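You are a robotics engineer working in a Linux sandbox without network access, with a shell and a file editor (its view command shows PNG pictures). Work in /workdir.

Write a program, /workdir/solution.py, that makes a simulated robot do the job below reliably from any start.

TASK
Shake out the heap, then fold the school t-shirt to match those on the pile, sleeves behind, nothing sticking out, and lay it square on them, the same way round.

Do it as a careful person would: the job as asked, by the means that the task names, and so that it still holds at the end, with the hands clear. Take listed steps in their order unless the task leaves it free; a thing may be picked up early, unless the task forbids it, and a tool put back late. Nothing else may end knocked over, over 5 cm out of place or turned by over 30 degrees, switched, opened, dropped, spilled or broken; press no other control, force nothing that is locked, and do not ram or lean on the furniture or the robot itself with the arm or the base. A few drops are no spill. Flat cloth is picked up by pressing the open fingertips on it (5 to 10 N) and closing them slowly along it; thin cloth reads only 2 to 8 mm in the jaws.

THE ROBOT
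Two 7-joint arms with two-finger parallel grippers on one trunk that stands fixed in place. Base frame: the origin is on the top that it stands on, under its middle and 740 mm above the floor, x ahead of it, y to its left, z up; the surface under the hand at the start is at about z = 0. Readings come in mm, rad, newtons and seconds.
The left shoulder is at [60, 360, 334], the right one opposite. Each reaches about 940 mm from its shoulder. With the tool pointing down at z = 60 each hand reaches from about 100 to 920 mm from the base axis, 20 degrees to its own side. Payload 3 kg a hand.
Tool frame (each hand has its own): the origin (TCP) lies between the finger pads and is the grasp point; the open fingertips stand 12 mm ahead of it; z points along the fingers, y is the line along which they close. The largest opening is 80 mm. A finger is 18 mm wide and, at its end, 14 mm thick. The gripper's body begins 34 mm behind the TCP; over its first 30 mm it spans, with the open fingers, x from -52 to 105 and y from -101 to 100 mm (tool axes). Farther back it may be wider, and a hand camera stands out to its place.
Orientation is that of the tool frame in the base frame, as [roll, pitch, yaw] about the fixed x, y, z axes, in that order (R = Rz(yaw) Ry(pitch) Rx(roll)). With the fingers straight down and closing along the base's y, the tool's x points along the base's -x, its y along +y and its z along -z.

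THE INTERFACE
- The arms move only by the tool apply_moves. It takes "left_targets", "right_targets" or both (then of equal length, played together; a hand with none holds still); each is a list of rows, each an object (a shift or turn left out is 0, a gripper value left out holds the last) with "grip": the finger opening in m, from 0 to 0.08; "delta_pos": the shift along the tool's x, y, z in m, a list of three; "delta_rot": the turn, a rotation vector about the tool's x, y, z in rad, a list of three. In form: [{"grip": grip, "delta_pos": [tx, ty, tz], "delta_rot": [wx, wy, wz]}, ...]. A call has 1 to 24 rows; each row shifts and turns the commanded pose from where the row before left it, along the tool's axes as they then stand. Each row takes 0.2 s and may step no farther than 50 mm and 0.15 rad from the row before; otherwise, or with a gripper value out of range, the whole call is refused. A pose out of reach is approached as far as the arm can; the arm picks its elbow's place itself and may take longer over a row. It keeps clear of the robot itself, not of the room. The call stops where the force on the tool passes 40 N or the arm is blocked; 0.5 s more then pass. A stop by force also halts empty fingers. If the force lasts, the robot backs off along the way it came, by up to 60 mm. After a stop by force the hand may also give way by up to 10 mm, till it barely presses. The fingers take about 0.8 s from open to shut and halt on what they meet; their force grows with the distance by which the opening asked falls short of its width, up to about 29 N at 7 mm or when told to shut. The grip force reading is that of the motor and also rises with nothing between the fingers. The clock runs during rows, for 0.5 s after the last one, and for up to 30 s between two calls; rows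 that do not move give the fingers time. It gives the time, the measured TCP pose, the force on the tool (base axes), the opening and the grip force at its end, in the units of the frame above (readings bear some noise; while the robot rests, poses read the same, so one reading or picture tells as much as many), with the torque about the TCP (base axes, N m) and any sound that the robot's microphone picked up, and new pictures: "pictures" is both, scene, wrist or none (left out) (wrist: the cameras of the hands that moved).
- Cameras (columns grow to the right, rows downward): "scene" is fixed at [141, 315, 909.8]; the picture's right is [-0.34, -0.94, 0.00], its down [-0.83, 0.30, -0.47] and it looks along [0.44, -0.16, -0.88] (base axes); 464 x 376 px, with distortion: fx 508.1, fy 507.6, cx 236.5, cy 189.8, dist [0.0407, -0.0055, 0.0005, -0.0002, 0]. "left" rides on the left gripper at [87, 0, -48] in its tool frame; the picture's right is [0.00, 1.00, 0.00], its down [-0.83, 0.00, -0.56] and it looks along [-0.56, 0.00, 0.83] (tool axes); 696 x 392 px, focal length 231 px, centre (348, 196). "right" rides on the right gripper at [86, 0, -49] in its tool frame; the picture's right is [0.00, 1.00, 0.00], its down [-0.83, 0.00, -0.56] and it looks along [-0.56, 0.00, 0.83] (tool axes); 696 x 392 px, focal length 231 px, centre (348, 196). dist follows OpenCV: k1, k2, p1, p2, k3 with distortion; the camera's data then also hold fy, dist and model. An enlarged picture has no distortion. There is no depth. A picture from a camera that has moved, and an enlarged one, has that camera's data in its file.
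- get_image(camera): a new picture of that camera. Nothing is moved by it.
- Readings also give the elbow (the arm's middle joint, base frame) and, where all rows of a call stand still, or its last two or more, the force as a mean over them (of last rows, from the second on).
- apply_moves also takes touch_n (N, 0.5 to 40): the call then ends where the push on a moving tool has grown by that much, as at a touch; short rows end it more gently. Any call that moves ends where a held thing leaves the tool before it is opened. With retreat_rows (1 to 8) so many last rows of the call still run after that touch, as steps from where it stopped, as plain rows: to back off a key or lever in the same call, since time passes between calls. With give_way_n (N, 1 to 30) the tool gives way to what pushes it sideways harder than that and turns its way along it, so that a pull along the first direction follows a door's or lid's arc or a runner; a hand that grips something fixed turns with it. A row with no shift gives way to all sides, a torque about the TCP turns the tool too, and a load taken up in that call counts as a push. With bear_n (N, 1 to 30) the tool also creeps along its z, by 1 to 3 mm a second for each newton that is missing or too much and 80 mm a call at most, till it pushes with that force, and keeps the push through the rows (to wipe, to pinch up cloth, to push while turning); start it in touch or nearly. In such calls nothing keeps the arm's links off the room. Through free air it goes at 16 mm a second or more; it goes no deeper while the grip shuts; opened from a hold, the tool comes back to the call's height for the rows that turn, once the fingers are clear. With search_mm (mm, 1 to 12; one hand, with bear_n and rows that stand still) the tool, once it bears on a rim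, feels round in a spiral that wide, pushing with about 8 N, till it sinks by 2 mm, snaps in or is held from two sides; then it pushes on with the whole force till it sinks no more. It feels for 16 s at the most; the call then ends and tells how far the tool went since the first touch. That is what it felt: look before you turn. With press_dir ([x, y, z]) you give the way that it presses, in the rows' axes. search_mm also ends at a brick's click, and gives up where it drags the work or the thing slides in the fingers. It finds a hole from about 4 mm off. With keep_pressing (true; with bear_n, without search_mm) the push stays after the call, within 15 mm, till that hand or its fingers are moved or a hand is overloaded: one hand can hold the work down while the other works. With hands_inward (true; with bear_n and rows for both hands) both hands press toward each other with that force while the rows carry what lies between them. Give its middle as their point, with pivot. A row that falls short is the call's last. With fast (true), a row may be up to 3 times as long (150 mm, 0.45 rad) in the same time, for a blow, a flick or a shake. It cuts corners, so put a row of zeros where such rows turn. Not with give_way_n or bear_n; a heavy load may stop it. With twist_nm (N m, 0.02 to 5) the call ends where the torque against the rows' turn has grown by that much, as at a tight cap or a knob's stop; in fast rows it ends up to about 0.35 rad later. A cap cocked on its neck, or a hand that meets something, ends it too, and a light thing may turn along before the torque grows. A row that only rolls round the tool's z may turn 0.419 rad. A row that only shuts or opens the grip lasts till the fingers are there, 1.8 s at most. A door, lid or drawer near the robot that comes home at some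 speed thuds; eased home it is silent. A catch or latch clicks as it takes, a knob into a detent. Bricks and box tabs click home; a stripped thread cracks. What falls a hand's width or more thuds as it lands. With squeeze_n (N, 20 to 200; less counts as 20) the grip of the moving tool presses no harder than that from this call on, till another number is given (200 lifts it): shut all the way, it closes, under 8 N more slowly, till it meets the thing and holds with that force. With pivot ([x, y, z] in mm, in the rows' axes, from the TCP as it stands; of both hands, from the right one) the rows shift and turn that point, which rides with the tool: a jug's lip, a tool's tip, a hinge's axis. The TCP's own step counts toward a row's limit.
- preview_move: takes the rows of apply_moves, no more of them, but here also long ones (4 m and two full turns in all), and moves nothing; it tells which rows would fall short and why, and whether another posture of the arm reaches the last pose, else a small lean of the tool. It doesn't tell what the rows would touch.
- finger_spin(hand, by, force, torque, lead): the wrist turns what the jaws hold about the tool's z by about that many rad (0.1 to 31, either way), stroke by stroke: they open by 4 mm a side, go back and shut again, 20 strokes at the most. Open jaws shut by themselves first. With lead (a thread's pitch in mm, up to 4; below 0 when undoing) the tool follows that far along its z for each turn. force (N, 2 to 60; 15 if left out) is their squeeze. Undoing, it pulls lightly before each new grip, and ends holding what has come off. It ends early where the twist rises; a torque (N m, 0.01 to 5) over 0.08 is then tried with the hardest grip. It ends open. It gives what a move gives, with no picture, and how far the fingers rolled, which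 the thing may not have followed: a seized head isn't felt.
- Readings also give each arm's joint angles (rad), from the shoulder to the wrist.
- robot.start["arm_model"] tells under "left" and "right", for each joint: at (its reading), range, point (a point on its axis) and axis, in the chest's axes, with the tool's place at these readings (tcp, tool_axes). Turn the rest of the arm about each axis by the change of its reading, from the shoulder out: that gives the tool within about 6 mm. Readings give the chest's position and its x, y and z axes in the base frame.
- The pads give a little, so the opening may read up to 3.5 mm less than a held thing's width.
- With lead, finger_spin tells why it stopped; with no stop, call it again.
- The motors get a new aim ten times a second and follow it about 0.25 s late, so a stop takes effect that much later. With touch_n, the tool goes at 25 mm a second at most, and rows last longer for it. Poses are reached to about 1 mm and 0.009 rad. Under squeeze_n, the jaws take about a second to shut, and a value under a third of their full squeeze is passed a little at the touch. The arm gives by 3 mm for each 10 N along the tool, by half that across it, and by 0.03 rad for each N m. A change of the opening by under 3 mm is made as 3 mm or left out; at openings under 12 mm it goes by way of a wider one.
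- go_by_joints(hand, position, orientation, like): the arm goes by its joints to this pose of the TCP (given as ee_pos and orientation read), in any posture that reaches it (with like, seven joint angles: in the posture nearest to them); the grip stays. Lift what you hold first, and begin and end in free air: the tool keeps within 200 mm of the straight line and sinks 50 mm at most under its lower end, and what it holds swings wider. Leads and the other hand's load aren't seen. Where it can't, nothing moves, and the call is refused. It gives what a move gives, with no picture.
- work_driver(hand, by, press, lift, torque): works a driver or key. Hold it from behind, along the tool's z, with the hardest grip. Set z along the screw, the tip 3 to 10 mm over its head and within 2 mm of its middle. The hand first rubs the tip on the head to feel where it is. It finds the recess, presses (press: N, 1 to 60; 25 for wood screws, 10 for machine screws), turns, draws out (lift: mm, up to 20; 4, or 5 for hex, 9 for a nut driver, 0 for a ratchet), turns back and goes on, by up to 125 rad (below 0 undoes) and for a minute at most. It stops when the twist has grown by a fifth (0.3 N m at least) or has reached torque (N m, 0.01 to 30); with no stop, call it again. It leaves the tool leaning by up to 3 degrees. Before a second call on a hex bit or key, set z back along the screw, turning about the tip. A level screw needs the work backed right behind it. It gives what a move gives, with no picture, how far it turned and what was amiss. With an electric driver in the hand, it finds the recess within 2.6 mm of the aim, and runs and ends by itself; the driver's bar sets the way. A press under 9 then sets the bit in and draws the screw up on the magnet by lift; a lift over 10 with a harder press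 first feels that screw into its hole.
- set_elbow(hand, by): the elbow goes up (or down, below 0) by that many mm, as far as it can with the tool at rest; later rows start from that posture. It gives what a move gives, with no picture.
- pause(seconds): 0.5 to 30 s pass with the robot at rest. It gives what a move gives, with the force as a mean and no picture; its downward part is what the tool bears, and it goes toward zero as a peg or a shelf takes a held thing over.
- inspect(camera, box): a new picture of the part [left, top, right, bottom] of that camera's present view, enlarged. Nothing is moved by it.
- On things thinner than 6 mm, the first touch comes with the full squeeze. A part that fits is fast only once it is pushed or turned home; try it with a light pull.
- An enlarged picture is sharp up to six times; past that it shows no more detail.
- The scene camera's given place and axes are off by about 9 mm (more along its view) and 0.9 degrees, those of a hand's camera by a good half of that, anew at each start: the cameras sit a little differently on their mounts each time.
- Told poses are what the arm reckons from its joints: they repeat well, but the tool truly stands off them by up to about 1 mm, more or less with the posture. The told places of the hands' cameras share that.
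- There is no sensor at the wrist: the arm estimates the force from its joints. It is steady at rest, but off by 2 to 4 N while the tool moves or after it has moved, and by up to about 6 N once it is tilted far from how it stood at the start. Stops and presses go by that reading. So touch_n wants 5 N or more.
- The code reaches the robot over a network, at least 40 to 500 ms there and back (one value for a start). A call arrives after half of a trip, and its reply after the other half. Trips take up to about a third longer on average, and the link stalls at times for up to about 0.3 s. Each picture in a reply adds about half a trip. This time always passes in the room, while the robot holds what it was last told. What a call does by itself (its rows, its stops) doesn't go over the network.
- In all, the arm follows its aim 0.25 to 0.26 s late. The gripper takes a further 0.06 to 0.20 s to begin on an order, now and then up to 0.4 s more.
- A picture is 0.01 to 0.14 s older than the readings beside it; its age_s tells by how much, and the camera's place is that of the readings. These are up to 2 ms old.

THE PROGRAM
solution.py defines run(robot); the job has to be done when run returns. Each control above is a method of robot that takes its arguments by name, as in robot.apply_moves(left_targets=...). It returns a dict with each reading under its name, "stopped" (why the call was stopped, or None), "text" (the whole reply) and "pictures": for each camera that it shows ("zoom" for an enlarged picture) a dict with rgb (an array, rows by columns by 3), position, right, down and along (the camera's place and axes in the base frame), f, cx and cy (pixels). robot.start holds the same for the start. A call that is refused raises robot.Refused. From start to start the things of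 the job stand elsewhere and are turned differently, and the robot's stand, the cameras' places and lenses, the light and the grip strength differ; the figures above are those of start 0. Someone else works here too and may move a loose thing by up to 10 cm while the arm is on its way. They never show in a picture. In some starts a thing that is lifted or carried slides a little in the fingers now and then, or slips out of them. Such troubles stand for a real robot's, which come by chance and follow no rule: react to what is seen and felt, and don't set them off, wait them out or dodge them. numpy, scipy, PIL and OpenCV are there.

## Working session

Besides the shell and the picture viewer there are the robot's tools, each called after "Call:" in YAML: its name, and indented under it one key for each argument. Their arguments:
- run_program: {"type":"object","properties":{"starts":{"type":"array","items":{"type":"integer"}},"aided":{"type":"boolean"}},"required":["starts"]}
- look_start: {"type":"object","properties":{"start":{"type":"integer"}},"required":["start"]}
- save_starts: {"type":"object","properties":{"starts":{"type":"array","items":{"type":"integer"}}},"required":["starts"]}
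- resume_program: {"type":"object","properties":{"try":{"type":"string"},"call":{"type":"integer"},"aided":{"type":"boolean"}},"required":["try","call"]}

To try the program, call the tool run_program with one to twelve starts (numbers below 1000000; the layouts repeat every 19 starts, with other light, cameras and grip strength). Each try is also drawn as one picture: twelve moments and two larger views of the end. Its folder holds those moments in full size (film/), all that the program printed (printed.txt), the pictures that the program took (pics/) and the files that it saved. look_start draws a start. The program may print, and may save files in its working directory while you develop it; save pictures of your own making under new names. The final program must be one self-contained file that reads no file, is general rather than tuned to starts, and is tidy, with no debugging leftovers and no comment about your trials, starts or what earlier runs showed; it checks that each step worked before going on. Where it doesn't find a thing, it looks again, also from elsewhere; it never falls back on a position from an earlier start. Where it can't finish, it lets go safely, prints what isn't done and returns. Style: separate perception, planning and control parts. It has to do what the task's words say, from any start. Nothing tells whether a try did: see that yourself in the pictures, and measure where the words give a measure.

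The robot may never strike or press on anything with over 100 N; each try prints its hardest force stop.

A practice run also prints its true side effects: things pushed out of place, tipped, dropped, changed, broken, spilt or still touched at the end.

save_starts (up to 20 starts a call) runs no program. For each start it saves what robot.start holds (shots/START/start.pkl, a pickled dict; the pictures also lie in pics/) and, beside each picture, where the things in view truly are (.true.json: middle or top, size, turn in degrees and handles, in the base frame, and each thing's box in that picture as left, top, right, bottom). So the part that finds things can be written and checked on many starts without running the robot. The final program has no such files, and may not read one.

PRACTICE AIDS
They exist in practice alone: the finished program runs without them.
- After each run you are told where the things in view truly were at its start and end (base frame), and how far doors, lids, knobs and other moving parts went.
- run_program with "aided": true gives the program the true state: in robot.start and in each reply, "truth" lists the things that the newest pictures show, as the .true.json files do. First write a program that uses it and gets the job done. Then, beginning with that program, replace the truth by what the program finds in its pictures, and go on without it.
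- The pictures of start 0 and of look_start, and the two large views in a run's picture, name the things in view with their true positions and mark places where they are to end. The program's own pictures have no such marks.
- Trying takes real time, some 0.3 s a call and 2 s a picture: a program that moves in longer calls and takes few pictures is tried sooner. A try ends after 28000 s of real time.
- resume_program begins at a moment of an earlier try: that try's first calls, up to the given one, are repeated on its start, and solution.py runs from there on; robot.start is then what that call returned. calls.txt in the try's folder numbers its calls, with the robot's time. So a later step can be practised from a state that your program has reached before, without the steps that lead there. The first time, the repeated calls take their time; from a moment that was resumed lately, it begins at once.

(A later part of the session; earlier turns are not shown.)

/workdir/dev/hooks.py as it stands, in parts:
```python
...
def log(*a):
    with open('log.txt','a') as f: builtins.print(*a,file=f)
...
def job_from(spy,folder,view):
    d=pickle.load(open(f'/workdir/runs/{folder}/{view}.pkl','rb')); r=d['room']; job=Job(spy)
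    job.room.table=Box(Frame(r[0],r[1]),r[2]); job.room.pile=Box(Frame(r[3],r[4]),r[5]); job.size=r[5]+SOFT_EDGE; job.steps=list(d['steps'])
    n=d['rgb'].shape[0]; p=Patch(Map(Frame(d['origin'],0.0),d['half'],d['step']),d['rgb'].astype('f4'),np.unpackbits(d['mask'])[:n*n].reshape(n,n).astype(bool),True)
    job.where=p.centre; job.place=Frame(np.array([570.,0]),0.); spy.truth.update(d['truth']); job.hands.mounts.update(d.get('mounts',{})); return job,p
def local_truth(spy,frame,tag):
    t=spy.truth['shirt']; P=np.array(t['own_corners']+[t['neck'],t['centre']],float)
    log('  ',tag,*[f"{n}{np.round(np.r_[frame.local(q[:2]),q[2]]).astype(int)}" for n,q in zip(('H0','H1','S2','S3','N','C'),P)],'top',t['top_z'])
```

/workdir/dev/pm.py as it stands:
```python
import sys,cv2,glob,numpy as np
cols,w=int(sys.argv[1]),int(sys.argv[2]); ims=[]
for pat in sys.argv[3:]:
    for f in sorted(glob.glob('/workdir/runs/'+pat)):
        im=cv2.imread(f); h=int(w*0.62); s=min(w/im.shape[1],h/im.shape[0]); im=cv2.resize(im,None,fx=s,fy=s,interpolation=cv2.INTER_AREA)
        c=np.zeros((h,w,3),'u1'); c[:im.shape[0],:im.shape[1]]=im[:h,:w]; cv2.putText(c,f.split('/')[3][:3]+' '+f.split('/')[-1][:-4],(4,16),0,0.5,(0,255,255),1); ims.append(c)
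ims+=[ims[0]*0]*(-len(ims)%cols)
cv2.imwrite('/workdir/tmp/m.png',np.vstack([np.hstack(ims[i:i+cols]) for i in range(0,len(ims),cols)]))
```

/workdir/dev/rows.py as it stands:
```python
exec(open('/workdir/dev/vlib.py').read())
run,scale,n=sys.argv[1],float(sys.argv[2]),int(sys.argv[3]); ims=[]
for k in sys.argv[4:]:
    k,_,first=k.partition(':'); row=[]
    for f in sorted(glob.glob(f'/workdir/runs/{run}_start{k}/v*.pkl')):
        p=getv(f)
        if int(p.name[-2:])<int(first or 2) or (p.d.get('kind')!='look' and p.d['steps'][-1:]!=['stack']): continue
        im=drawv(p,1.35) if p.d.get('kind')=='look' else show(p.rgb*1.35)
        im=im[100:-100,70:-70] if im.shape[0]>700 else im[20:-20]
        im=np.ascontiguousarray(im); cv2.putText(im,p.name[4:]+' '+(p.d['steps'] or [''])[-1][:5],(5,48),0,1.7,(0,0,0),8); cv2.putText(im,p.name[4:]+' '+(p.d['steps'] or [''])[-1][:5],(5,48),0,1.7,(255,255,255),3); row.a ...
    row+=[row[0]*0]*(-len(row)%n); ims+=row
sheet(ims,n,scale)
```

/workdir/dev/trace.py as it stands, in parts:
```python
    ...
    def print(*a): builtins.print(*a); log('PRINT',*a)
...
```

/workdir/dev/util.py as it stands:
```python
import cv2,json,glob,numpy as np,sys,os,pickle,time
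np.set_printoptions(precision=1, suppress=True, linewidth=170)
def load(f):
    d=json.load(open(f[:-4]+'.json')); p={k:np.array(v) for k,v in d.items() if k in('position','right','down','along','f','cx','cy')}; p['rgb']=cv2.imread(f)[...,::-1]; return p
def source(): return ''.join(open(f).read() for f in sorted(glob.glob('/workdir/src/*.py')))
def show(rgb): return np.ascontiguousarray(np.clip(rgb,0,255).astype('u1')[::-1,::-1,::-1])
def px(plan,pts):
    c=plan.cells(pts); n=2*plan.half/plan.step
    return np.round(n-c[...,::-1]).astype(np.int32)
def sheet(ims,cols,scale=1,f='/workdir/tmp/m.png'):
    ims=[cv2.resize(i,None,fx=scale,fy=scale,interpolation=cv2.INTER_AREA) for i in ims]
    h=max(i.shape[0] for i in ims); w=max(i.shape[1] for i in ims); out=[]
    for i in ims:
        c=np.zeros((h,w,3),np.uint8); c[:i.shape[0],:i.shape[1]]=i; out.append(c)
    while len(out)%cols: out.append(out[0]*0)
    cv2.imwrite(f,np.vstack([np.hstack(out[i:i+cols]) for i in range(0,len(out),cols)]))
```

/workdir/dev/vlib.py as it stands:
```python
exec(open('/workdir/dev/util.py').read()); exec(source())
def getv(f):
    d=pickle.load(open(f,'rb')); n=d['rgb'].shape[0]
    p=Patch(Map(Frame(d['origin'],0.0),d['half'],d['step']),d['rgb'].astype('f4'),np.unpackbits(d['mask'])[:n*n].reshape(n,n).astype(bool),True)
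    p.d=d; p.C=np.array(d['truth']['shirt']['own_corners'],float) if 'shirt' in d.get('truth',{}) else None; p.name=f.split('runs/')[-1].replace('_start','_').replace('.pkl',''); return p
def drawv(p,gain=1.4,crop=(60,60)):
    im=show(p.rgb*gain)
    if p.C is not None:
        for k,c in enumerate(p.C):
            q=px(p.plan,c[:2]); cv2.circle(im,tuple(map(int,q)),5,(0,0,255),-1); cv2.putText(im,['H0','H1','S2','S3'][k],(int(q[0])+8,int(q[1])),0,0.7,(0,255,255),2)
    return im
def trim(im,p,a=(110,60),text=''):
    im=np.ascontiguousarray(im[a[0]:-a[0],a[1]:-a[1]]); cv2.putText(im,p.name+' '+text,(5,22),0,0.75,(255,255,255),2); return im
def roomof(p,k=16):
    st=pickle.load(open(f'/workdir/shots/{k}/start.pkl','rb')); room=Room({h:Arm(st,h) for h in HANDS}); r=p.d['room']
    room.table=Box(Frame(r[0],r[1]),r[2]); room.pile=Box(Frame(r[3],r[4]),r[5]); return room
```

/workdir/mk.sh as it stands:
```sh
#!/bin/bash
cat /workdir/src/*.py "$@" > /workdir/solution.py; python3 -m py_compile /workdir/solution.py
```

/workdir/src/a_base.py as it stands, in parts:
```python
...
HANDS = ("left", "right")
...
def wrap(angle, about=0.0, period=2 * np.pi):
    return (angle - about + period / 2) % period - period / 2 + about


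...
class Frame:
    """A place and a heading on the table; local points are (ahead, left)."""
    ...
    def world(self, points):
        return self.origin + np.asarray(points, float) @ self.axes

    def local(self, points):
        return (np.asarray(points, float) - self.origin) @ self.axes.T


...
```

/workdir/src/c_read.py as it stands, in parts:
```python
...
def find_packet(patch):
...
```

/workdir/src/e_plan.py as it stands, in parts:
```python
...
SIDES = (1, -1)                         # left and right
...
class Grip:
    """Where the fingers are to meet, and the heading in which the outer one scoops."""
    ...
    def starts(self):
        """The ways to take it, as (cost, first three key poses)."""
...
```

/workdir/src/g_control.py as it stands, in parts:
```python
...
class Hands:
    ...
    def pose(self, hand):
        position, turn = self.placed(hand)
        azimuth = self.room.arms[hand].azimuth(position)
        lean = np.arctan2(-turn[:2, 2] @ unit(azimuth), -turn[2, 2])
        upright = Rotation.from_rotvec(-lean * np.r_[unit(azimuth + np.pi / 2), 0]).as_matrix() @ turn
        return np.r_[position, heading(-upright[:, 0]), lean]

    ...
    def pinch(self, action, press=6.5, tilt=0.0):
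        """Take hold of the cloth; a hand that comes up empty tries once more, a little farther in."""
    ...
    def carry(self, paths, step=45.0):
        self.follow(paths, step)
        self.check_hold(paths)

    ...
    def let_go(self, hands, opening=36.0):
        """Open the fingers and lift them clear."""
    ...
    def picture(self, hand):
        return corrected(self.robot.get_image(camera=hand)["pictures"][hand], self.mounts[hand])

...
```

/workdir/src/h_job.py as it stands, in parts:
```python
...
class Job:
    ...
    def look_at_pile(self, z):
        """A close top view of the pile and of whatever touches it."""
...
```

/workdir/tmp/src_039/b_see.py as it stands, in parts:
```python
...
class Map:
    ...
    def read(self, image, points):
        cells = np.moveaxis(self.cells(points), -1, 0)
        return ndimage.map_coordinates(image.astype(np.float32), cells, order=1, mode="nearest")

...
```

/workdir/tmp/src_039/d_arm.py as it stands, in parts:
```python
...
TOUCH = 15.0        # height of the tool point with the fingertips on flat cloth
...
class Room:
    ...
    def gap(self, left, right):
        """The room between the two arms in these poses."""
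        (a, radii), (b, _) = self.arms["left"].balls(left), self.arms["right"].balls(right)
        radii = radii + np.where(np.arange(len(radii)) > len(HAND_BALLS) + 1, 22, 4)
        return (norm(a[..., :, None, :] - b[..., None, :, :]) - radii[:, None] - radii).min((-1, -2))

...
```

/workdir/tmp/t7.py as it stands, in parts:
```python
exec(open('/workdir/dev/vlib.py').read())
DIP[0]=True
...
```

View /workdir/tmp/m.png

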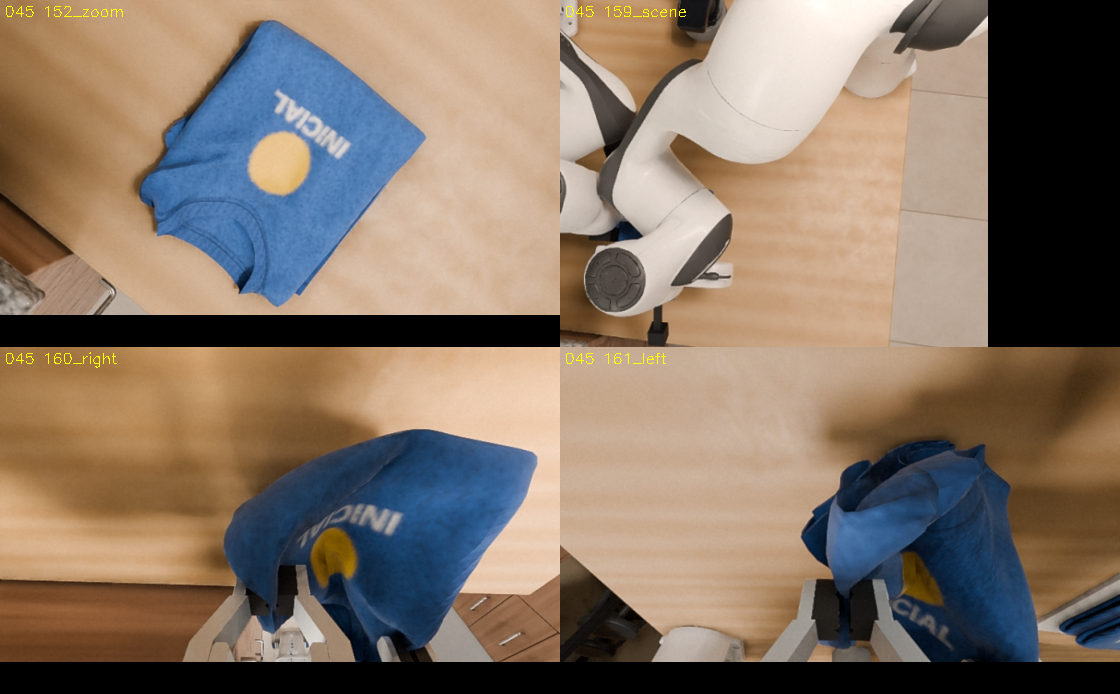

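```bash
cd /workdir; tail -n 22 runs/026_start35/solution.py | cut -c1-230; cat runs/026_start35/log.txt | cut -c1-260 | tail -22; python3 dev/pm.py 4 400 '026_start35/o4.png' '026_start35/pics/*.png'
```

```text
    carry(b,c,L)
def carry(b,c,L,inside=72,w=66):
    u=np.array([1.,0.017]); v=np.array([-u[1],u[0]]); a=0.017
    e=c+u*L/2; g={'left':(e+v*70,-u,down(a-np.pi/2)),'right':(e-v*70,-u,down(a+np.pi/2))}
    jgo(b,'right',P(e-v*110-u*50,200),g['right'][2]); jgo(b,'left',P(e+v*110-u*50,200),g['left'][2])
    scoop(b,g,z0=27,w=w,inside=inside,keep=0.8,steps=6); b.show()
    pc=np.array([315,-460.]); pa=np.radians(-7); pu=np.array([np.cos(pa),np.sin(pa)]); pv=np.array([-pu[1],pu[0]])
    def key(q,an,z,tilt,lean):
        vv=np.array([-np.sin(an),np.cos(an)])
        return {h:(P(q+s*70*vv,z),Rz(an)@Ry(tilt)@Rx(-lean*(h=='left'))@down(-s*np.pi/2)) for h,s in (('left',1),('right',-1))}
    def go(tag,ks,**kw): b.go(tag,**{h:[k[h] for k in ks] for h in H},**kw); b.show()
    q=e-u*65
    go('lift',[key(q-u*15,a,100,0,0),key(q-u*70,a,200,0.2,0),key(q-u*100,a,260,0.3,0)],step=35,pictures='both')
    go('over',[key(np.array([380,-230.]),pa/2,265,0.4,0.2),key(pc-pu*20,pa,260,0.6,0.5),key(pc-pu*80,pa,240,0.75,0.5)],step=35,pictures='both')
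    end=pc+pu*(111-66)
    go('lay',[key(pc-pu*80,pa,215,0.75,0.5),key(pc-pu*45,pa,180,0.6,0.5),key(end-pu*25,pa,115,0.2,0.45),key(end,pa,84,0,0.4)],step=20,pictures='wrist')
    b.call('open',**{h+'_targets':[{'grip':0.05}] for h in H})
    go('up',[key(end+pu*10,pa,110,0,0.4),key(end+pu*10,pa,200,0,0.4)],step=30)
    b.go('away',left=([420,100,300],down(-0.8)))
    b.go('look',right=([430,-480,400],down(-0.2,0.55),80),pictures='wrist'); b.show()
    cv2.imwrite('o5.png',ortho(b.r['pictures']['right'],100,560,-700,-220,z=62,res=.7))
    print([ (t['name'],t['centre'],t.get('turn')) for t in b.truth])
   shirt [[507.0, 61.0, 2.0], [466.0, -39.0, 11.0], [490.0, -40.0, 17.0], [508.0, 57.0, 8.0]] neck [571.0, -6.0, 2.0] open 0.3 top 42.0 c [453.0, 9.0, 14.0]
   rect pack [472.5   6.5 233.  203.    0. ] fill 0.901
#11 jgo t=130.6 real=142 r:[ 541.4 -101.7  200.1] F[ 1.5 -0.5 -0.3] w79.7 
   ik [0.49, 0.17, -0.0, 2.22, 0.0, 0.75, -1.1] 0.0 got [0.492, 0.173, -0.002, 2.218, 0.007, 0.749, -1.103]
#12 jgo t=133.0 real=146 l:[537.6 117.3 199.8] F[0.5 0.8 0.4] w79.8 
   ik [0.47, 0.14, 0.0, 2.26, 0.0, 0.74, -1.08] 0.0 got [0.466, 0.147, 0.003, 2.255, -0.005, 0.742, -1.082]
#13 over t=135.3 real=153 l:[548.8  77.1  27.8] F[0.5 1.7 0.7] w65.8 r:[551.2 -63.1  27.6] F[1.7 1.7 0.5] w65.7 
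#14 close t=138.0 real=182 l:[522.6  76.7  19.7] F[1.5 2.1 5.5] w2.1 r:[526.5 -62.9  17.5] F[ 2.9 -0.4  5.2] w4.3 
   shirt [[502.0, 60.0, 1.0], [463.0, -39.0, 12.0], [487.0, -39.0, 16.0], [502.0, 57.0, 3.0]] neck [561.0, -14.0, 7.0] open 0.27 top 39.0 c [452.0, 9.0, 12.0]
#15 lift t=141.2 real=213 l:[421.9  75.7 257.5] F[0.1 0.  0.4] w2.1 r:[424.2 -64.  257.6] F[1.4 0.9 0.6] w3.9 
   shirt [[503.0, 61.0, 4.0], [470.0, -35.0, 13.0], [405.0, -107.0, 97.0], [451.0, 108.0, 110.0]] neck [448.0, -22.0, 232.0] open 0.17 top 258.0 c [428.0, 4.0, 100.0]
#16 over t=146.0 real=256 l:[ 245.4 -381.2  239.8] F[ 0.9 -4.2  3.8] w2.1 r:[ 227.9 -520.9  237.9] F[1.4 0.2 1. ] w3.9 
   shirt [[305.0, -256.0, 5.0], [365.0, -325.0, 15.0], [200.0, -547.0, 79.0], [267.0, -336.0, 89.0]] neck [250.0, -485.0, 208.0] open 0.26 top 242.0 c [264.0, -405.0, 100.0]
#17 lay t=149.5 real=292 l:[ 367.8 -394.9   84.2] F[ 0.4 -0.7  1.4] w2.1 r:[ 350.8 -535.8   83.9] F[ 1.8 -0.1  1.6] w3.6 
   shirt [[306.0, -256.0, 5.0], [362.0, -327.0, 17.0], [204.0, -556.0, 35.0], [273.0, -358.0, 34.0]] neck [348.0, -497.0, 52.0] open 0.32 top 96.0 c [292.0, -411.0, 51.0]
#18 open t=151.0 real=304 l:[ 367.6 -395.    84. ] F[ 1.1 -1.1  1. ] w49.6 r:[ 350.7 -535.8   83.8] F[ 1.7 -0.2  1.5] w50.1 
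#19 up t=153.2 real=318 l:[ 378.2 -397.5  199.5] F[ 1.9 -2.4  0.3] w49.6 r:[ 361.8 -535.8  200.8] F[ 1.7 -0.2  0.3] w50.1 
   shirt [[306.0, -256.0, 5.0], [363.0, -327.0, 16.0], [204.0, -550.0, 31.0], [273.0, -358.0, 34.0]] neck [349.0, -496.0, 52.0] open 0.33 top 95.0 c [290.0, -410.0, 51.0]
#20 away t=156.3 real=323 l:[418.2  99.2 301.6] F[ 0.7 -0.3  0. ] w49.6 
#21 look t=160.5 real=331 r:[ 429.9 -480.1  400.5] F[1.2 0.2 1. ] w79.9 
   shirt [[306.0, -256.0, 5.0], [363.0, -327.0, 16.0], [204.0, -550.0, 31.0], [273.0, -358.0, 34.0]] neck [349.0, -496.0, 52.0] open 0.33 top 95.0 c [290.0, -410.0, 51.0]
[('blue school t-shirt', [290.0, -410.0, 51.0], None), ('folded school t-shirt', [315.0, -460.0, 39.0], None), ('folded school t-shirt', [313.0, -463.0, 18.0], None), ('laundry board', [313.0, -457.0, 4.0], None)]
```

View /workdir/tmp/m.png

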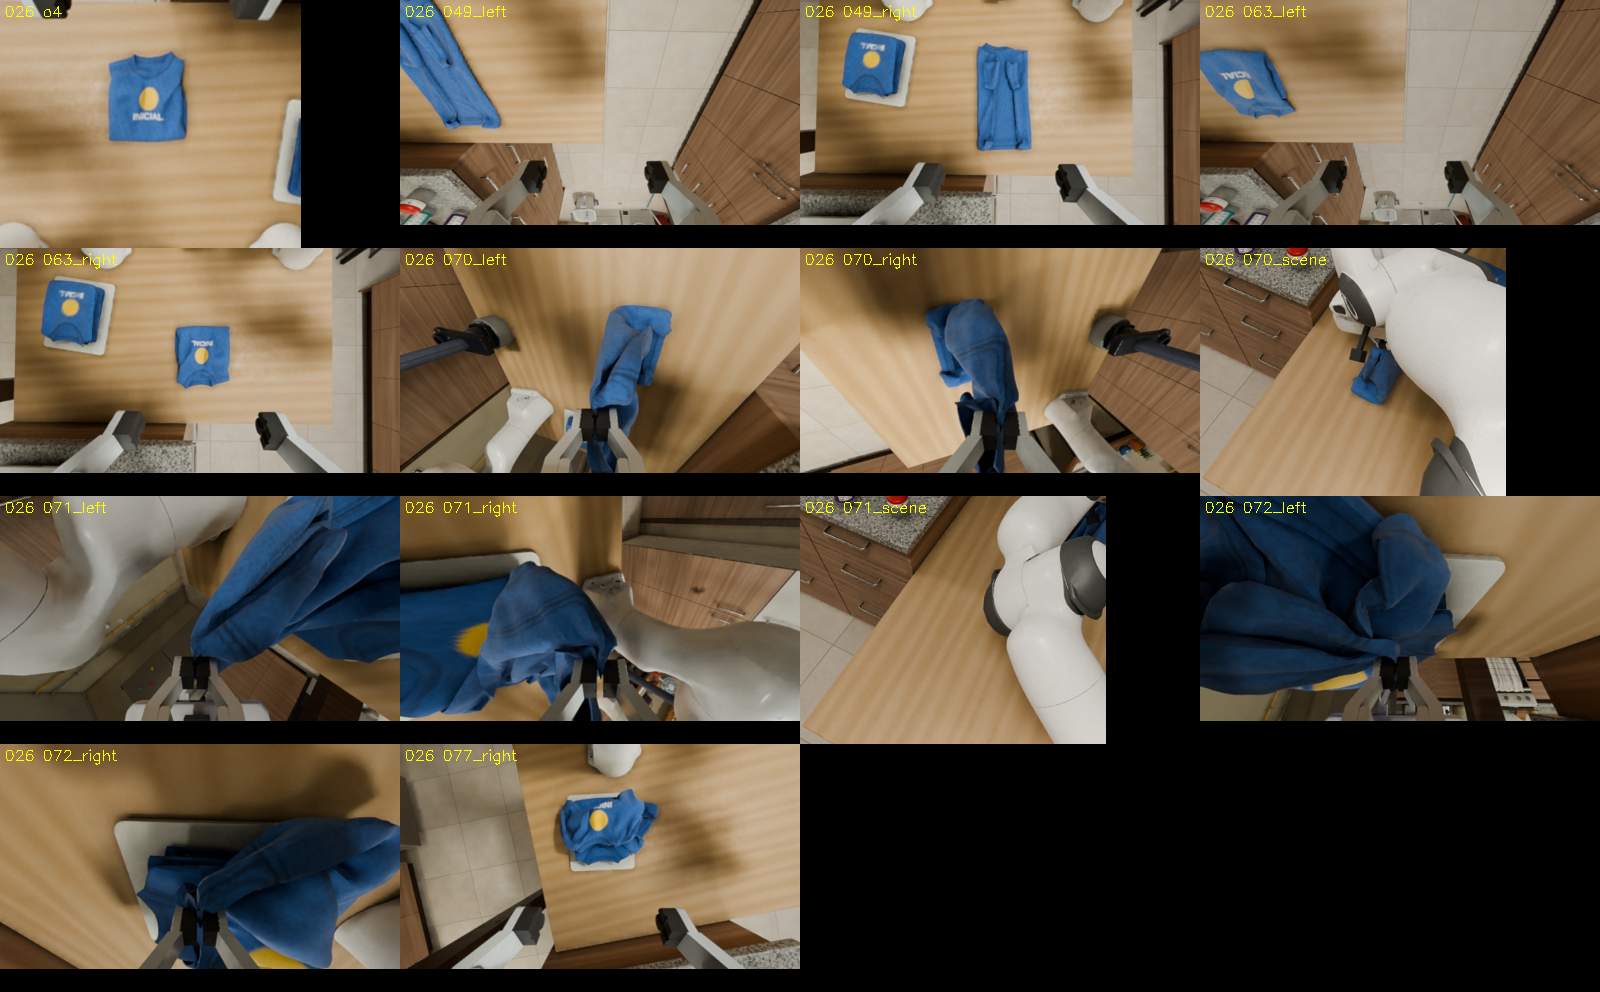

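```bash
cd /workdir; cat > exp/e43.py <<'E'
X0,S,PHI,DEPTH,OPEN=52,6,0.85,22,54
def main(spy):
    folder='040_start12' if spy.start['time']>265 else '040_start6'
    job,p=job_from(spy,folder,'v10'); H=job.hands; room=job.room; pile=room.pile.frame
    box=find_packet(p).box; F=box.frame; local_truth(spy,F,'before')
    act={}
    for hand,side in zip(HANDS,SIDES):
        g=Grip(F.world([X0+side*S,side*(box.size[1]/2-DEPTH)]),F.angle-side*np.pi/2+PHI,leeway=0,opening=OPEN,height=TOUCH+8)
        act[hand]=np.array(min((k for c,k in g.starts()),key=lambda k:abs(wrap(k[0][3]-F.angle-PHI-np.pi*(side>0)))))
    log('gap',room.gap(act['left'],act['right']),act)
    H.pinch(act,8.0,0.12)
    hold={h:F.local(act[h][2][:2]) for h in HANDS}
    def at(t,z,dx=0):
        fr=Frame(F.origin+(pile.origin-F.origin)*t,F.angle+wrap(pile.angle-F.angle)*t)
        return {h:pose(fr.world(hold[h]+[dx,0]),z,act[h][2][3]+fr.angle-F.angle,-0.25*min(t*2,1)*(h=='left')) for h,s in zip(HANDS,SIDES)}
    def go(keys,step,fr,tag,pics=True):
        log('gap',[round(float(room.gap(k['left'],k['right']))) for k in keys])
        H.carry({h:[k[h] for k in keys] for h in HANDS},step); H.picture('right'); pics and H.picture('left'); local_truth(spy,fr,tag); log('     corners',np.round(np.c_[fr.local(np.array(spy.truth['shirt']['corners'])[:,:2]),np.array(spy.truth['shirt']['corners'])[:,2]]).tolist())
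    go([at(0,70,-8),at(0,140,-50),at(0,200,-100),at(0,250,-100)],35,F,'lifted')
    go([at(0.3,255,-90),at(1,255,-125)],40,pile,'over')
    go([at(1,215,-125),at(1,190,-85),at(1,140,-30)],25,pile,'half')
    go([at(1,100,-5),at(1,75,0)],20,pile,'laid',False)
    H.let_go(HANDS,50); job.look_at_pile(62); local_truth(spy,pile,'after')
E
./mk.sh dev/hooks.py dev/trace.py exp/e43.py
```

```text
(no output)
```

Call:
resume_program:
  try: "040_start12"
  call: 120
  aided: true

```text
start 12: the program ran to its end; ended at 308 s after 23 calls; force stops 0; side effects: none; picture: runs/046_start12/film.png
truly, at the start (base frame, mm): blue school t-shirt middle [495.0, 309.0, 32.0], its own corners (two of the hem, then the upper outer ends) [[416.0, 304.0, 1.0], [488.0, 313.0, 1.0], [545.0, 211.0, 1.0], [439.0, 386.0, 1.0]], the middle of its top edge [579.0, 288.0, 5.0], 20% lying open; dial middle [750.0, -190.0, 208.0], turned to 0.0 degrees (shut 0.0, open 355.0)
truly, at the end (base frame, mm): blue school t-shirt middle [291.0, -491.0, 65.0], its own corners (two of the hem, then the upper outer ends) [[377.0, -465.0, 59.0], [353.0, -524.0, 63.0], [309.0, -591.0, 56.0], [291.0, -526.0, 67.0]], the middle of its top edge [393.0, -519.0, 51.0], 26% lying open; folded school t-shirt middle [301.0, -491.0, 39.0], turned -99.0 degrees; folded school t-shirt middle [299.0, -493.0, 18.0], turned -102.0 degrees; laundry board middle [300.0, -489.0, 4.0], turned -101.0 degrees
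truly, parts that move: dial turns from 0 (shut) to 355 (open) degrees: 0 at the start, 0 to 0 on the way, 0 at the end; gadget drawer slides from 0 (shut) to 390 (open) mm: 0 at the start, 0 to 0 on the way, 0 at the end
```

```bash
cd /workdir; cat runs/046_start12/log.txt | cut -c1-300 | grep -v '^ *\^\|~~'; python3 dev/pm.py 3 500 '046_start12/pics/*.png'
```

```text
   before H0[82 35 11] H1[ 60 -28  15] S2[ 29 -99   8] S3[ 14 -45  17] N[105  -3   2] C[-9 -8 13] top 41.0
gap [18.8 18.8 14. ] {'left': array([[509.1,  88.7, 130. ,  -2.2,   0. ],
       [509.1,  88.7,  23. ,  -2.2,   0. ],
       [530.3,  72. ,  23. ,  -2.2,   0. ]]), 'right': array([[546.8, -81.4, 130. ,   0.9,   0. ],
       [546.8, -81.4,  23. ,   0.9,   0. ],
       [525.6, -64.7,  23. ,   0.9,   0. ]])}
#1 apply  t=274/4 l:[510  89 310] F[ 1  0 -1] w54.0 q r:[545 -83 308] F[ 1 -1 -1] w54.0 q 
#2 apply  t=275/5 l:[511  89 131] F[ 1 -1 -2] w54.0 q r:[544 -82 129] F[1 0 0] w54.0 q 
#3 apply  t=277/7 l:[509  88  29] F[ 0  0 -2] w54.0 q r:[547 -82  30] F[ 2  0 -1] w54.0 q 
#4 apply ['bear_n'] t=279/22 l:[532  71  19] F[0 1 7] w4.4 q r:[526 -64  21] F[ 2 -2  7] w4.8 q 
gap [14, 14, 14, 14]
#5 apply  t=281/38 l:[431  66 247] F[ 1 -1 -2] w4.4 q r:[424 -69 247] F[ 0 -1 -2] w4.8 q 
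   lifted H0[-11  43 214] H1[-34 -26 220] S2[-68 -93 221] S3[-62 -50 194] N[  6  -4 221] C[-71  -4 182] top 277.0
     corners [[-68.0, -96.0, 209.0], [1.0, 78.0, 221.0], [-85.0, 109.0, 138.0], [-145.0, -64.0, 122.0]]
gap [18, 5]
#8 apply  t=286/64 l:[ 246 -411  257] F[ 0  0 -1] w4.4 q r:[ 214 -545  255] F[ 2  0 -1] w4.8 q 
   over H0[-37  41 220] H1[-59 -26 229] S2[-90 -94 227] S3[-87 -47 200] N[-18  -5 224] C[-93  -4 191] top 285.0
     corners [[-89.0, -94.0, 214.0], [-23.0, 76.0, 227.0], [-108.0, 110.0, 146.0], [-162.0, -64.0, 127.0]]
gap [8, 23, 25]
#11 apply  t=289/92 l:[ 339 -429  142] F[ 1  0 -2] w4.4 q r:[ 306 -560  141] F[ 1  0 -1] w4.8 q[ 0.3 -0.6 -1.2  2.9 -0.9  0.7 -0.8] 
   half H0[55 38 97] H1[ 36 -27 107] S2[  2 -95 114] S3[-10 -47  83] N[ 73  -2 108] C[-21  -4  89] top 171.0
     corners [[-1.0, -98.0, 124.0], [72.0, 73.0, 109.0], [-68.0, 110.0, 59.0], [-119.0, -67.0, 59.0]]
gap [24, 24]
#14 apply  t=292/109 l:[ 369 -433   74] F[1 0 0] w4.0 q r:[ 334 -566   76] F[ 1 -1  1] w4.8 q[ 1.1 -0.3 -2.   2.8 -0.9  0.3 -0.7] 
   laid H0[72 36 58] H1[ 62 -28  60] S2[  29 -100   59] S3[  2 -42  65] N[ 99 -11  51] C[-6 -5 64] top 106.0
     corners [[35.0, -99.0, 68.0], [106.0, 69.0, 57.0], [-70.0, 108.0, 60.0], [-110.0, -71.0, 63.0]]
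#16 apply  t=293/122 l:[ 370 -433   74] F[2 0 2] w49.6 q r:[ 334 -566   75] F[ 2 -1  0] w50.4 q[ 1.1 -0.3 -2.   2.8 -0.9  0.3 -0.7] 
#17 apply  t=294/130 l:[ 368 -433  128] F[ 0  0 -2] w50.0 q r:[ 334 -566  130] F[ 1  0 -1] w50.4 q[ 0.5 -0.4 -1.3  2.8 -0.8  0.6 -0.7] 
#18 apply  t=295/133 r:[ 334 -566  180] F[ 1 -1 -1] w50.4 q[ 0.3 -0.6 -1.1  2.8 -0.8  0.8 -0.8] 
#19 go_by ['hand'] t=298/136 r:[ 334 -566  180] F[1 0 0] w50.4 q 
#20 apply  t=304/144 l:[634 283 398] F[-1  0 -2] w80.0 q r:[ 338 -534  410] F[1 0 0] w80.0 q 
#21 apply  t=307/149 l:[353 605 421] F[ 2  0 -2] w80.0 q r:[ 338 -510  440] F[ 1  0 -1] w80.0 q 
LOOK v00 look_at_pile(62,) call 23 t=307 after ['fold'] area 37655
   shirt [[377.0, -465.0, 59.0], [353.0, -524.0, 63.0], [309.0, -591.0, 56.0], [291.0, -526.0, 67.0]] neck [393.0, -519.0, 51.0] open 0.26 top 97.0 c [291.0, -491.0, 65.0] [('top', [301.0, -491.0], None), ('low', [299.0, -493.0], None)]
   PACKET [ 293.4 -489.9] -16.5 [215.6 187. ] excess 6 disc [-4.5 -2. ] fill 0.93 []
   after H0[71 38 59] H1[ 57 -24  63] S2[ 25 -98  56] S3[ -4 -37  67] N[ 96 -13  51] C[-9 -2 65] top 97.0
END
```

View /workdir/tmp/m.png

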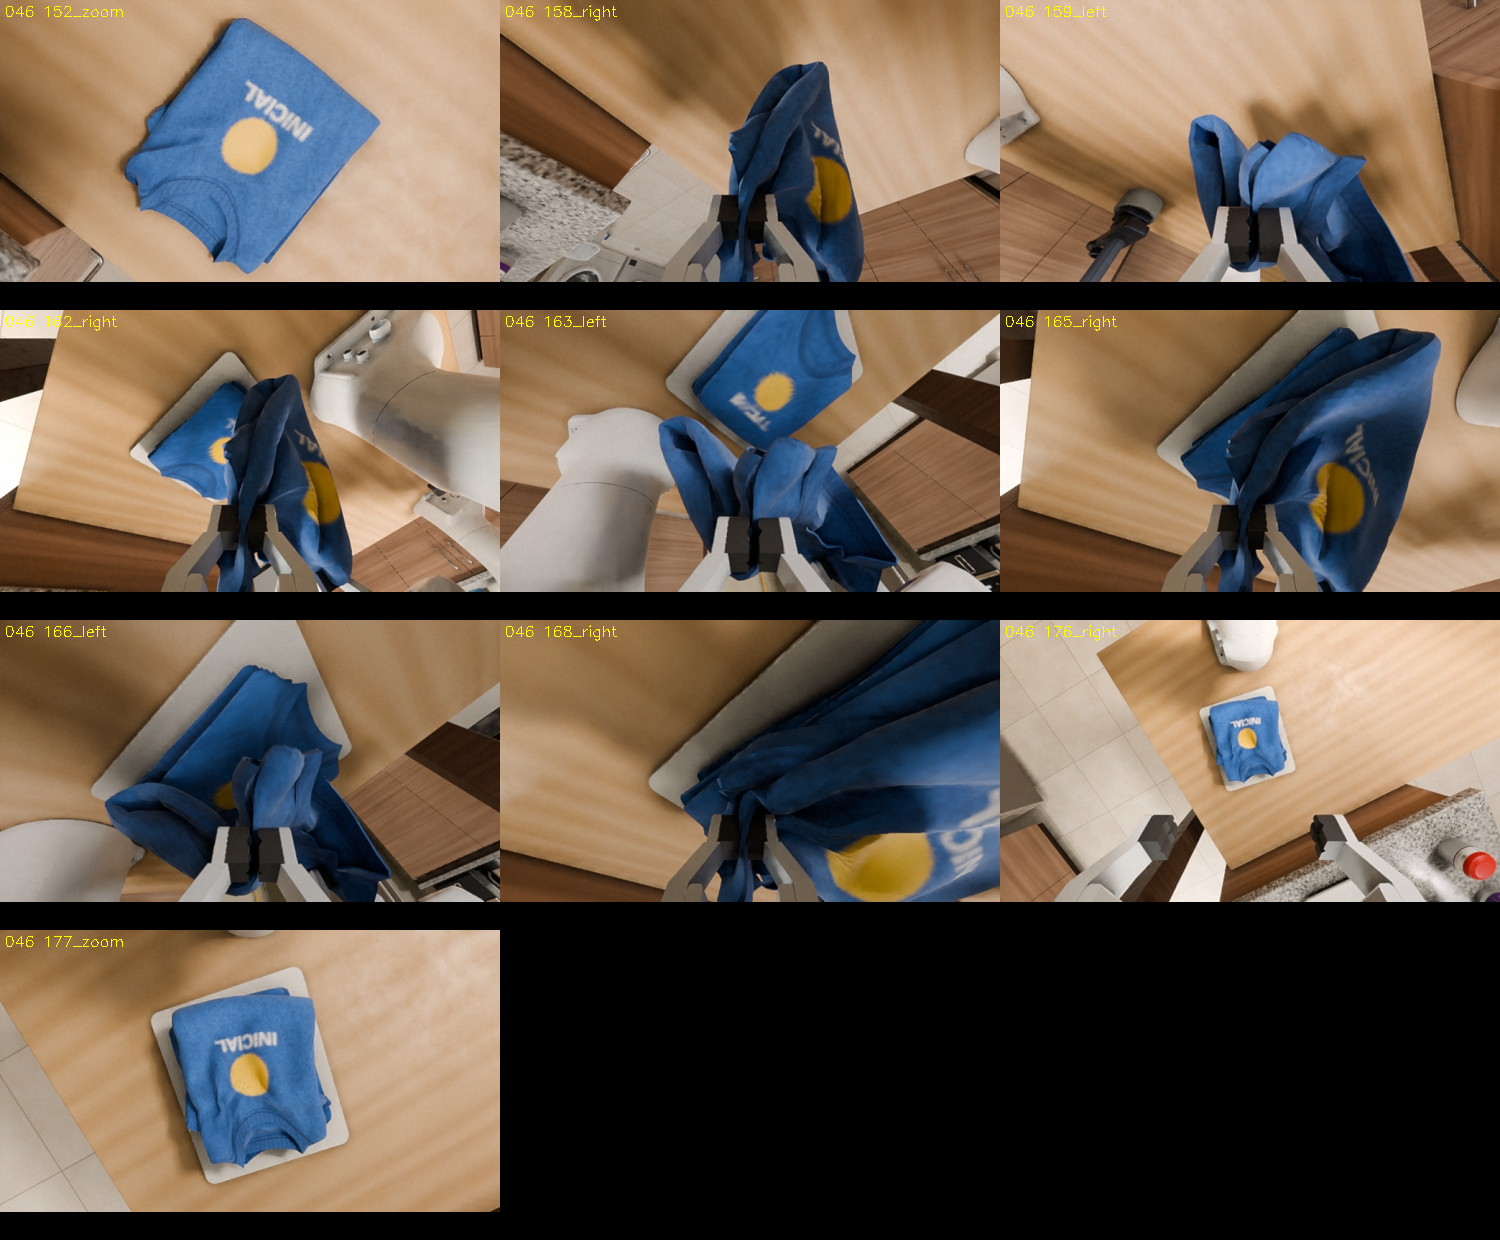

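```bash
cd /workdir; python3 dev/rows.py 040 0.27 10 0:1 5:1 6:1 8:1 12:1 2:1 10:1; python3 -c "
import cv2; print(cv2.imread('/workdir/tmp/m.png').shape)"
```

```text
(1359, 1680, 3)
```

View /workdir/tmp/m.png

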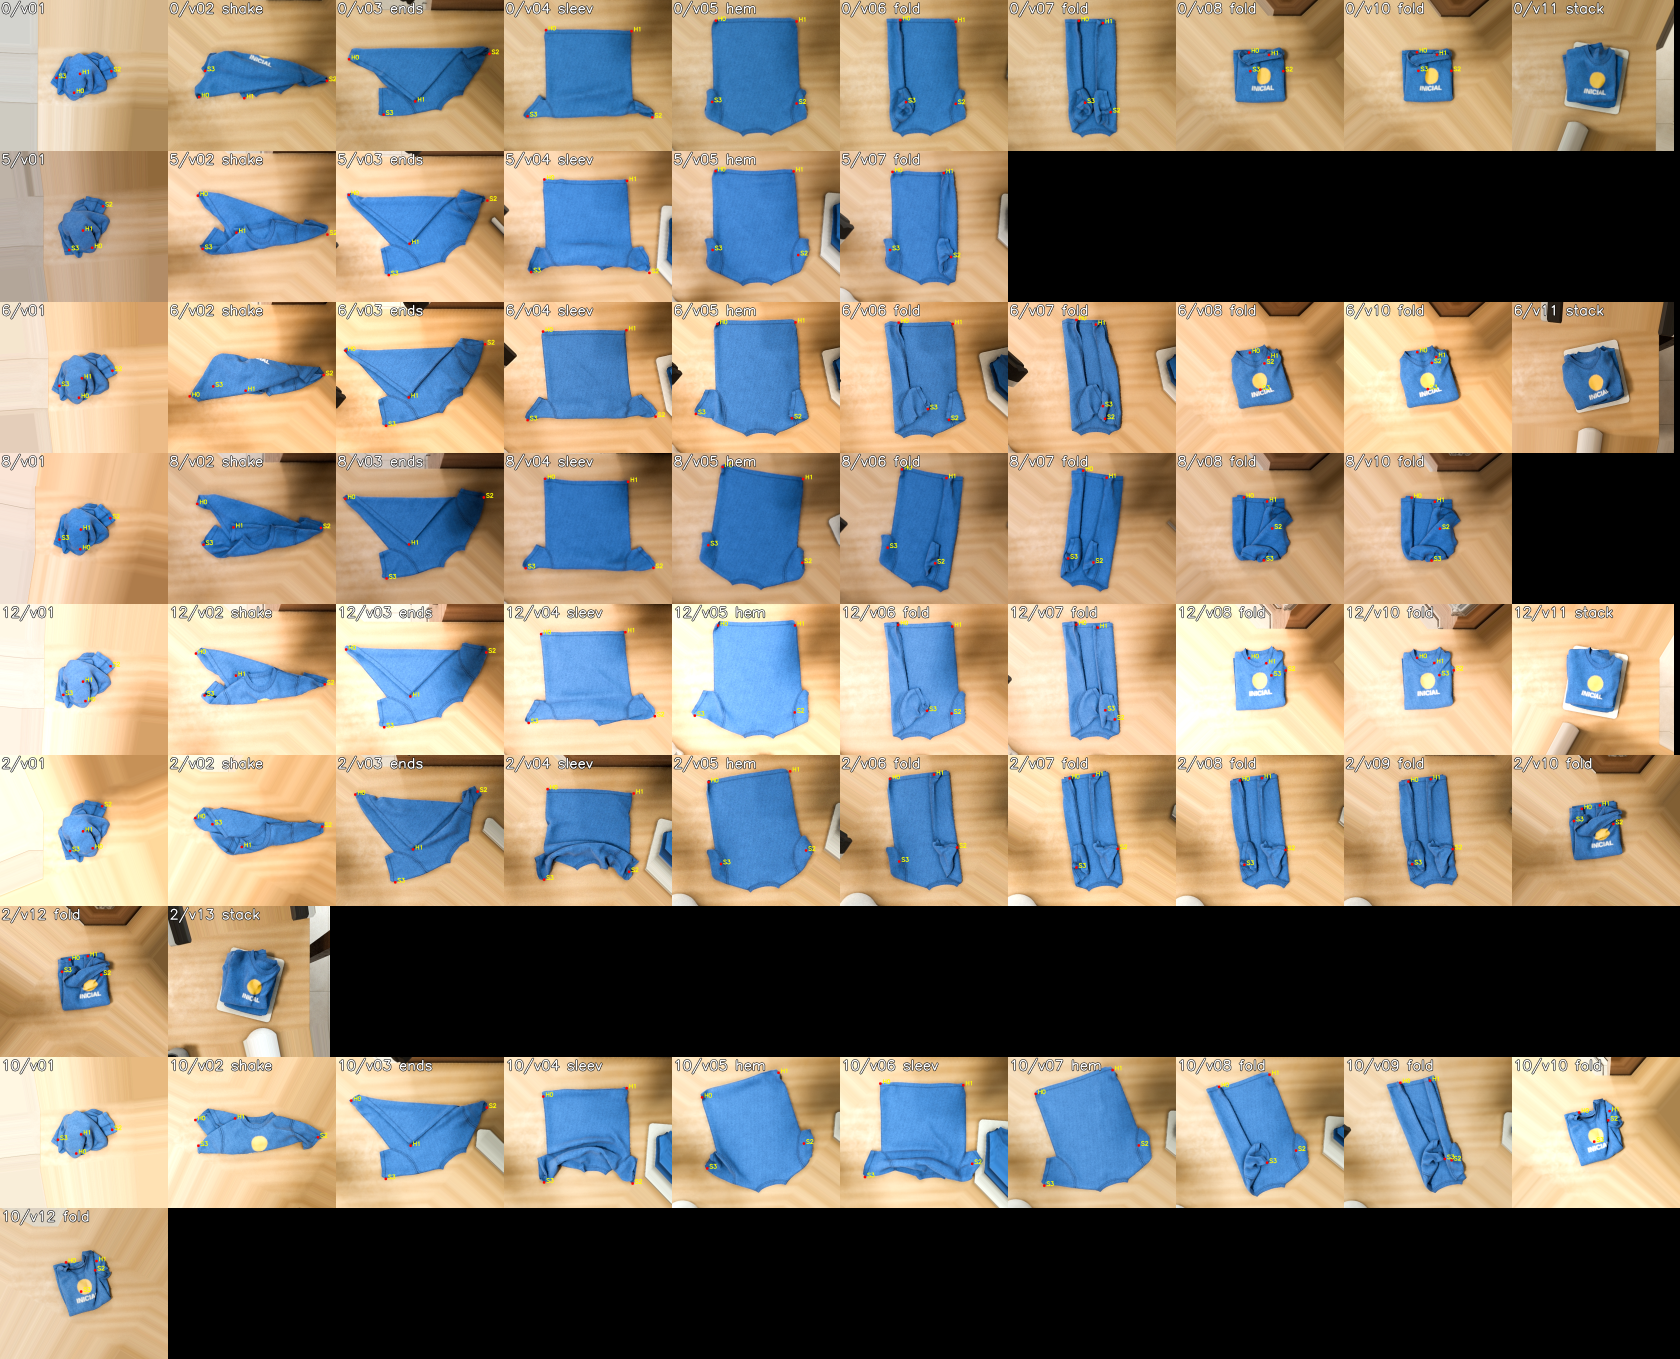

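```bash
cd /workdir; cat > tmp/v1.py <<'E'
exec(open('/workdir/dev/vlib.py').read())
ims=[]
for run in sys.argv[1].split(','):
  for f in sorted(glob.glob(f'/workdir/runs/{run}_start*/v*.pkl')):
    p=getv(f); st=(p.d['steps'] or [''])[-1]
    if p.d.get('kind','look')=='look' and any(st.startswith(s) for s in sys.argv[2].split(',')) and (len(sys.argv)<6 or not st.startswith('shake')):
        im=drawv(p,1.35)[90:-90,50:-50]; im=np.ascontiguousarray(im); t=p.name+' '+st
        cv2.putText(im,t,(5,42),0,1.4,(0,0,0),8); cv2.putText(im,t,(5,42),0,1.4,(255,255,255),3); ims.append(im)
sheet(ims,int(sys.argv[3]),float(sys.argv[4]))
E
python3 tmp/v1.py 037,038,039 sh 8 0.3 x; python3 -c "
import cv2; print(cv2.imread('/workdir/tmp/m.png').shape)"
```

```text
(696, 1584, 3)
```

View /workdir/tmp/m.png

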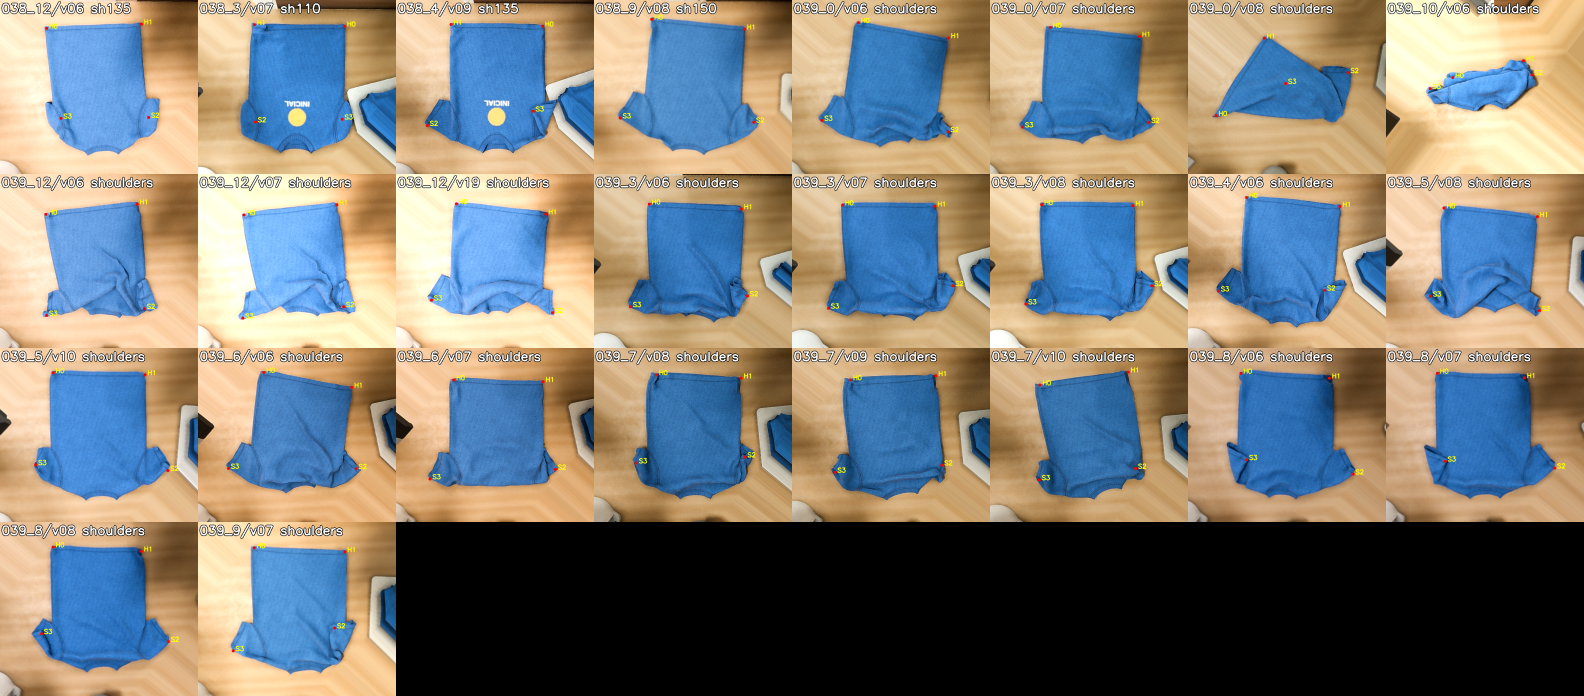

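```bash
cd /workdir; for k in 5 7; do echo "== $k"; grep -n -B4 -A3 "would meet" runs/040_start$k/log.txt | cut -c1-420 | head -24; done
```

```text
== 5
120-#79 apply  t=203/962 l:[218 -42  22] F[1 0 0] w35.9 q r:[543 -54  23] F[1 0 2] w36.3 q 
121-#80 apply  t=205/978 l:[218 -42 130] F[ 0  0 -2] w35.9 q[ 0.2  0.1  1.   2.6 -0.2  0.5 -2.3] r:[543 -54 130] F[0 0 0] w36.3 q 
122-#81 apply  t=206/980 l:[218 -42 180] F[ 1  2 -1] w35.9 q[ 0.2 -0.2  1.1  2.6  0.2  0.6 -2.6] 
123-#82 go_by ['hand'] t=209/984 l:[218 -42 180] F[0 1 1] w35.9 q 
124:#83 apply  t=211/988 l:[316  26 215] F[0 0 0] w80.1 q[ 0.9 -0.2 -0.   2.6 -0.   0.7 -2. ] r:[543 -54 130] F[0 0 2] w79.9 q[ 0.6  0.4 -0.   2.1 -0.   0.6 -2.6]  left hand out of reach, approached as far as the arm can: row 6 (row 6: the arm would meet the other arm; short by 25.0 mm and 0.122 rad)
125:#84 apply  t=212/992 l:[316  26 215] F[0 0 0] w80.1 q[ 0.9 -0.2 -0.   2.6 -0.   0.7 -2. ] r:[543 -54 130] F[0 0 1] w79.9 q[ 0.6  0.4  0.   2.1  0.   0.6 -2.6]  left hand out of reach, approached as far as the arm can: row 1 (row 1: the arm would meet the other arm; short by 25.0 mm and 0.122 rad)
126-PRINT Looking again: a hand fell short of its way
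127-#85 apply  t=213/994 l:[316  26 215] F[0 0 0] w49.9 q r:[543 -54 130] F[ 0 -1  1] w49.9 q 
128-#86 apply  t=219/1002 l:[420 499 375] F[0 0 0] w80.1 q r:[ 433 -337  386] F[-1  2  1] w79.9 q 
== 7
178-#89 apply  t=199/816 l:[190   0  23] F[ 0  0 -1] w35.7 q r:[518   6  22] F[1 0 1] w36.0 q[ 2.7 -1.3 -2.   1.9 -1.4  1.1 -1.8] 
179-#90 apply  t=201/824 l:[190   1 130] F[ 0  0 -2] w35.7 q r:[518   7 131] F[ 1 -1 -2] w36.0 q[ 2.6 -1.2 -1.8  2.  -1.3  1.2 -1.8] 
180-#91 apply  t=202/826 r:[518   6 180] F[ 0 -1  0] w36.0 q[ 2.6 -1.1 -1.7  2.  -1.2  1.3 -1.8] 
181-#92 go_by ['hand'] t=206/832 r:[518   6 179] F[ 0 -1  1] w36.0 q 
182:#93 apply  t=209/838 l:[286  55 208] F[-1  0 -2] w80.0 q[ 1.1 -0.3 -0.2  2.8 -0.1  0.7  0.5] r:[490  15 224] F[1 0 0] w79.8 q[-0.3  0.5  1.1  2.  -0.5  1.  -1.7]  left hand out of reach, approached as far as the arm can: row 4 (row 4: the arm would meet the other arm; short by 15.0 mm and 0.035 rad)
183-#94 go_by ['hand'] t=211/840 r:[490  16 224] F[ 0 -2 -1] w79.8 q 
184:#95 apply  t=212/842 l:[287  56 208] F[-1  0 -1] w80.0 q[ 1.1 -0.3 -0.2  2.8 -0.1  0.7  0.5] r:[490  15 224] F[ 0 -2 -1] w79.8 q[ 0.7  0.2  0.   2.  -0.   0.9 -2.1]  left hand out of reach, approached as far as the arm can: row 1 (row 1: the arm would meet the other arm; short by 42.0 mm and 0.07 rad)
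185-PRINT Looking again: a hand fell short of its way
186-#96 apply  t=213/844 l:[287  56 208] F[-1  0 -1] w49.9 q r:[490  15 224] F[ 1 -1  1] w49.6 q 
187-#97 apply  t=218/849 l:[350 606 420] F[ 1  1 -2] w80.0 q r:[ 354 -309  440] F[0 0 1] w79.8 q 
```

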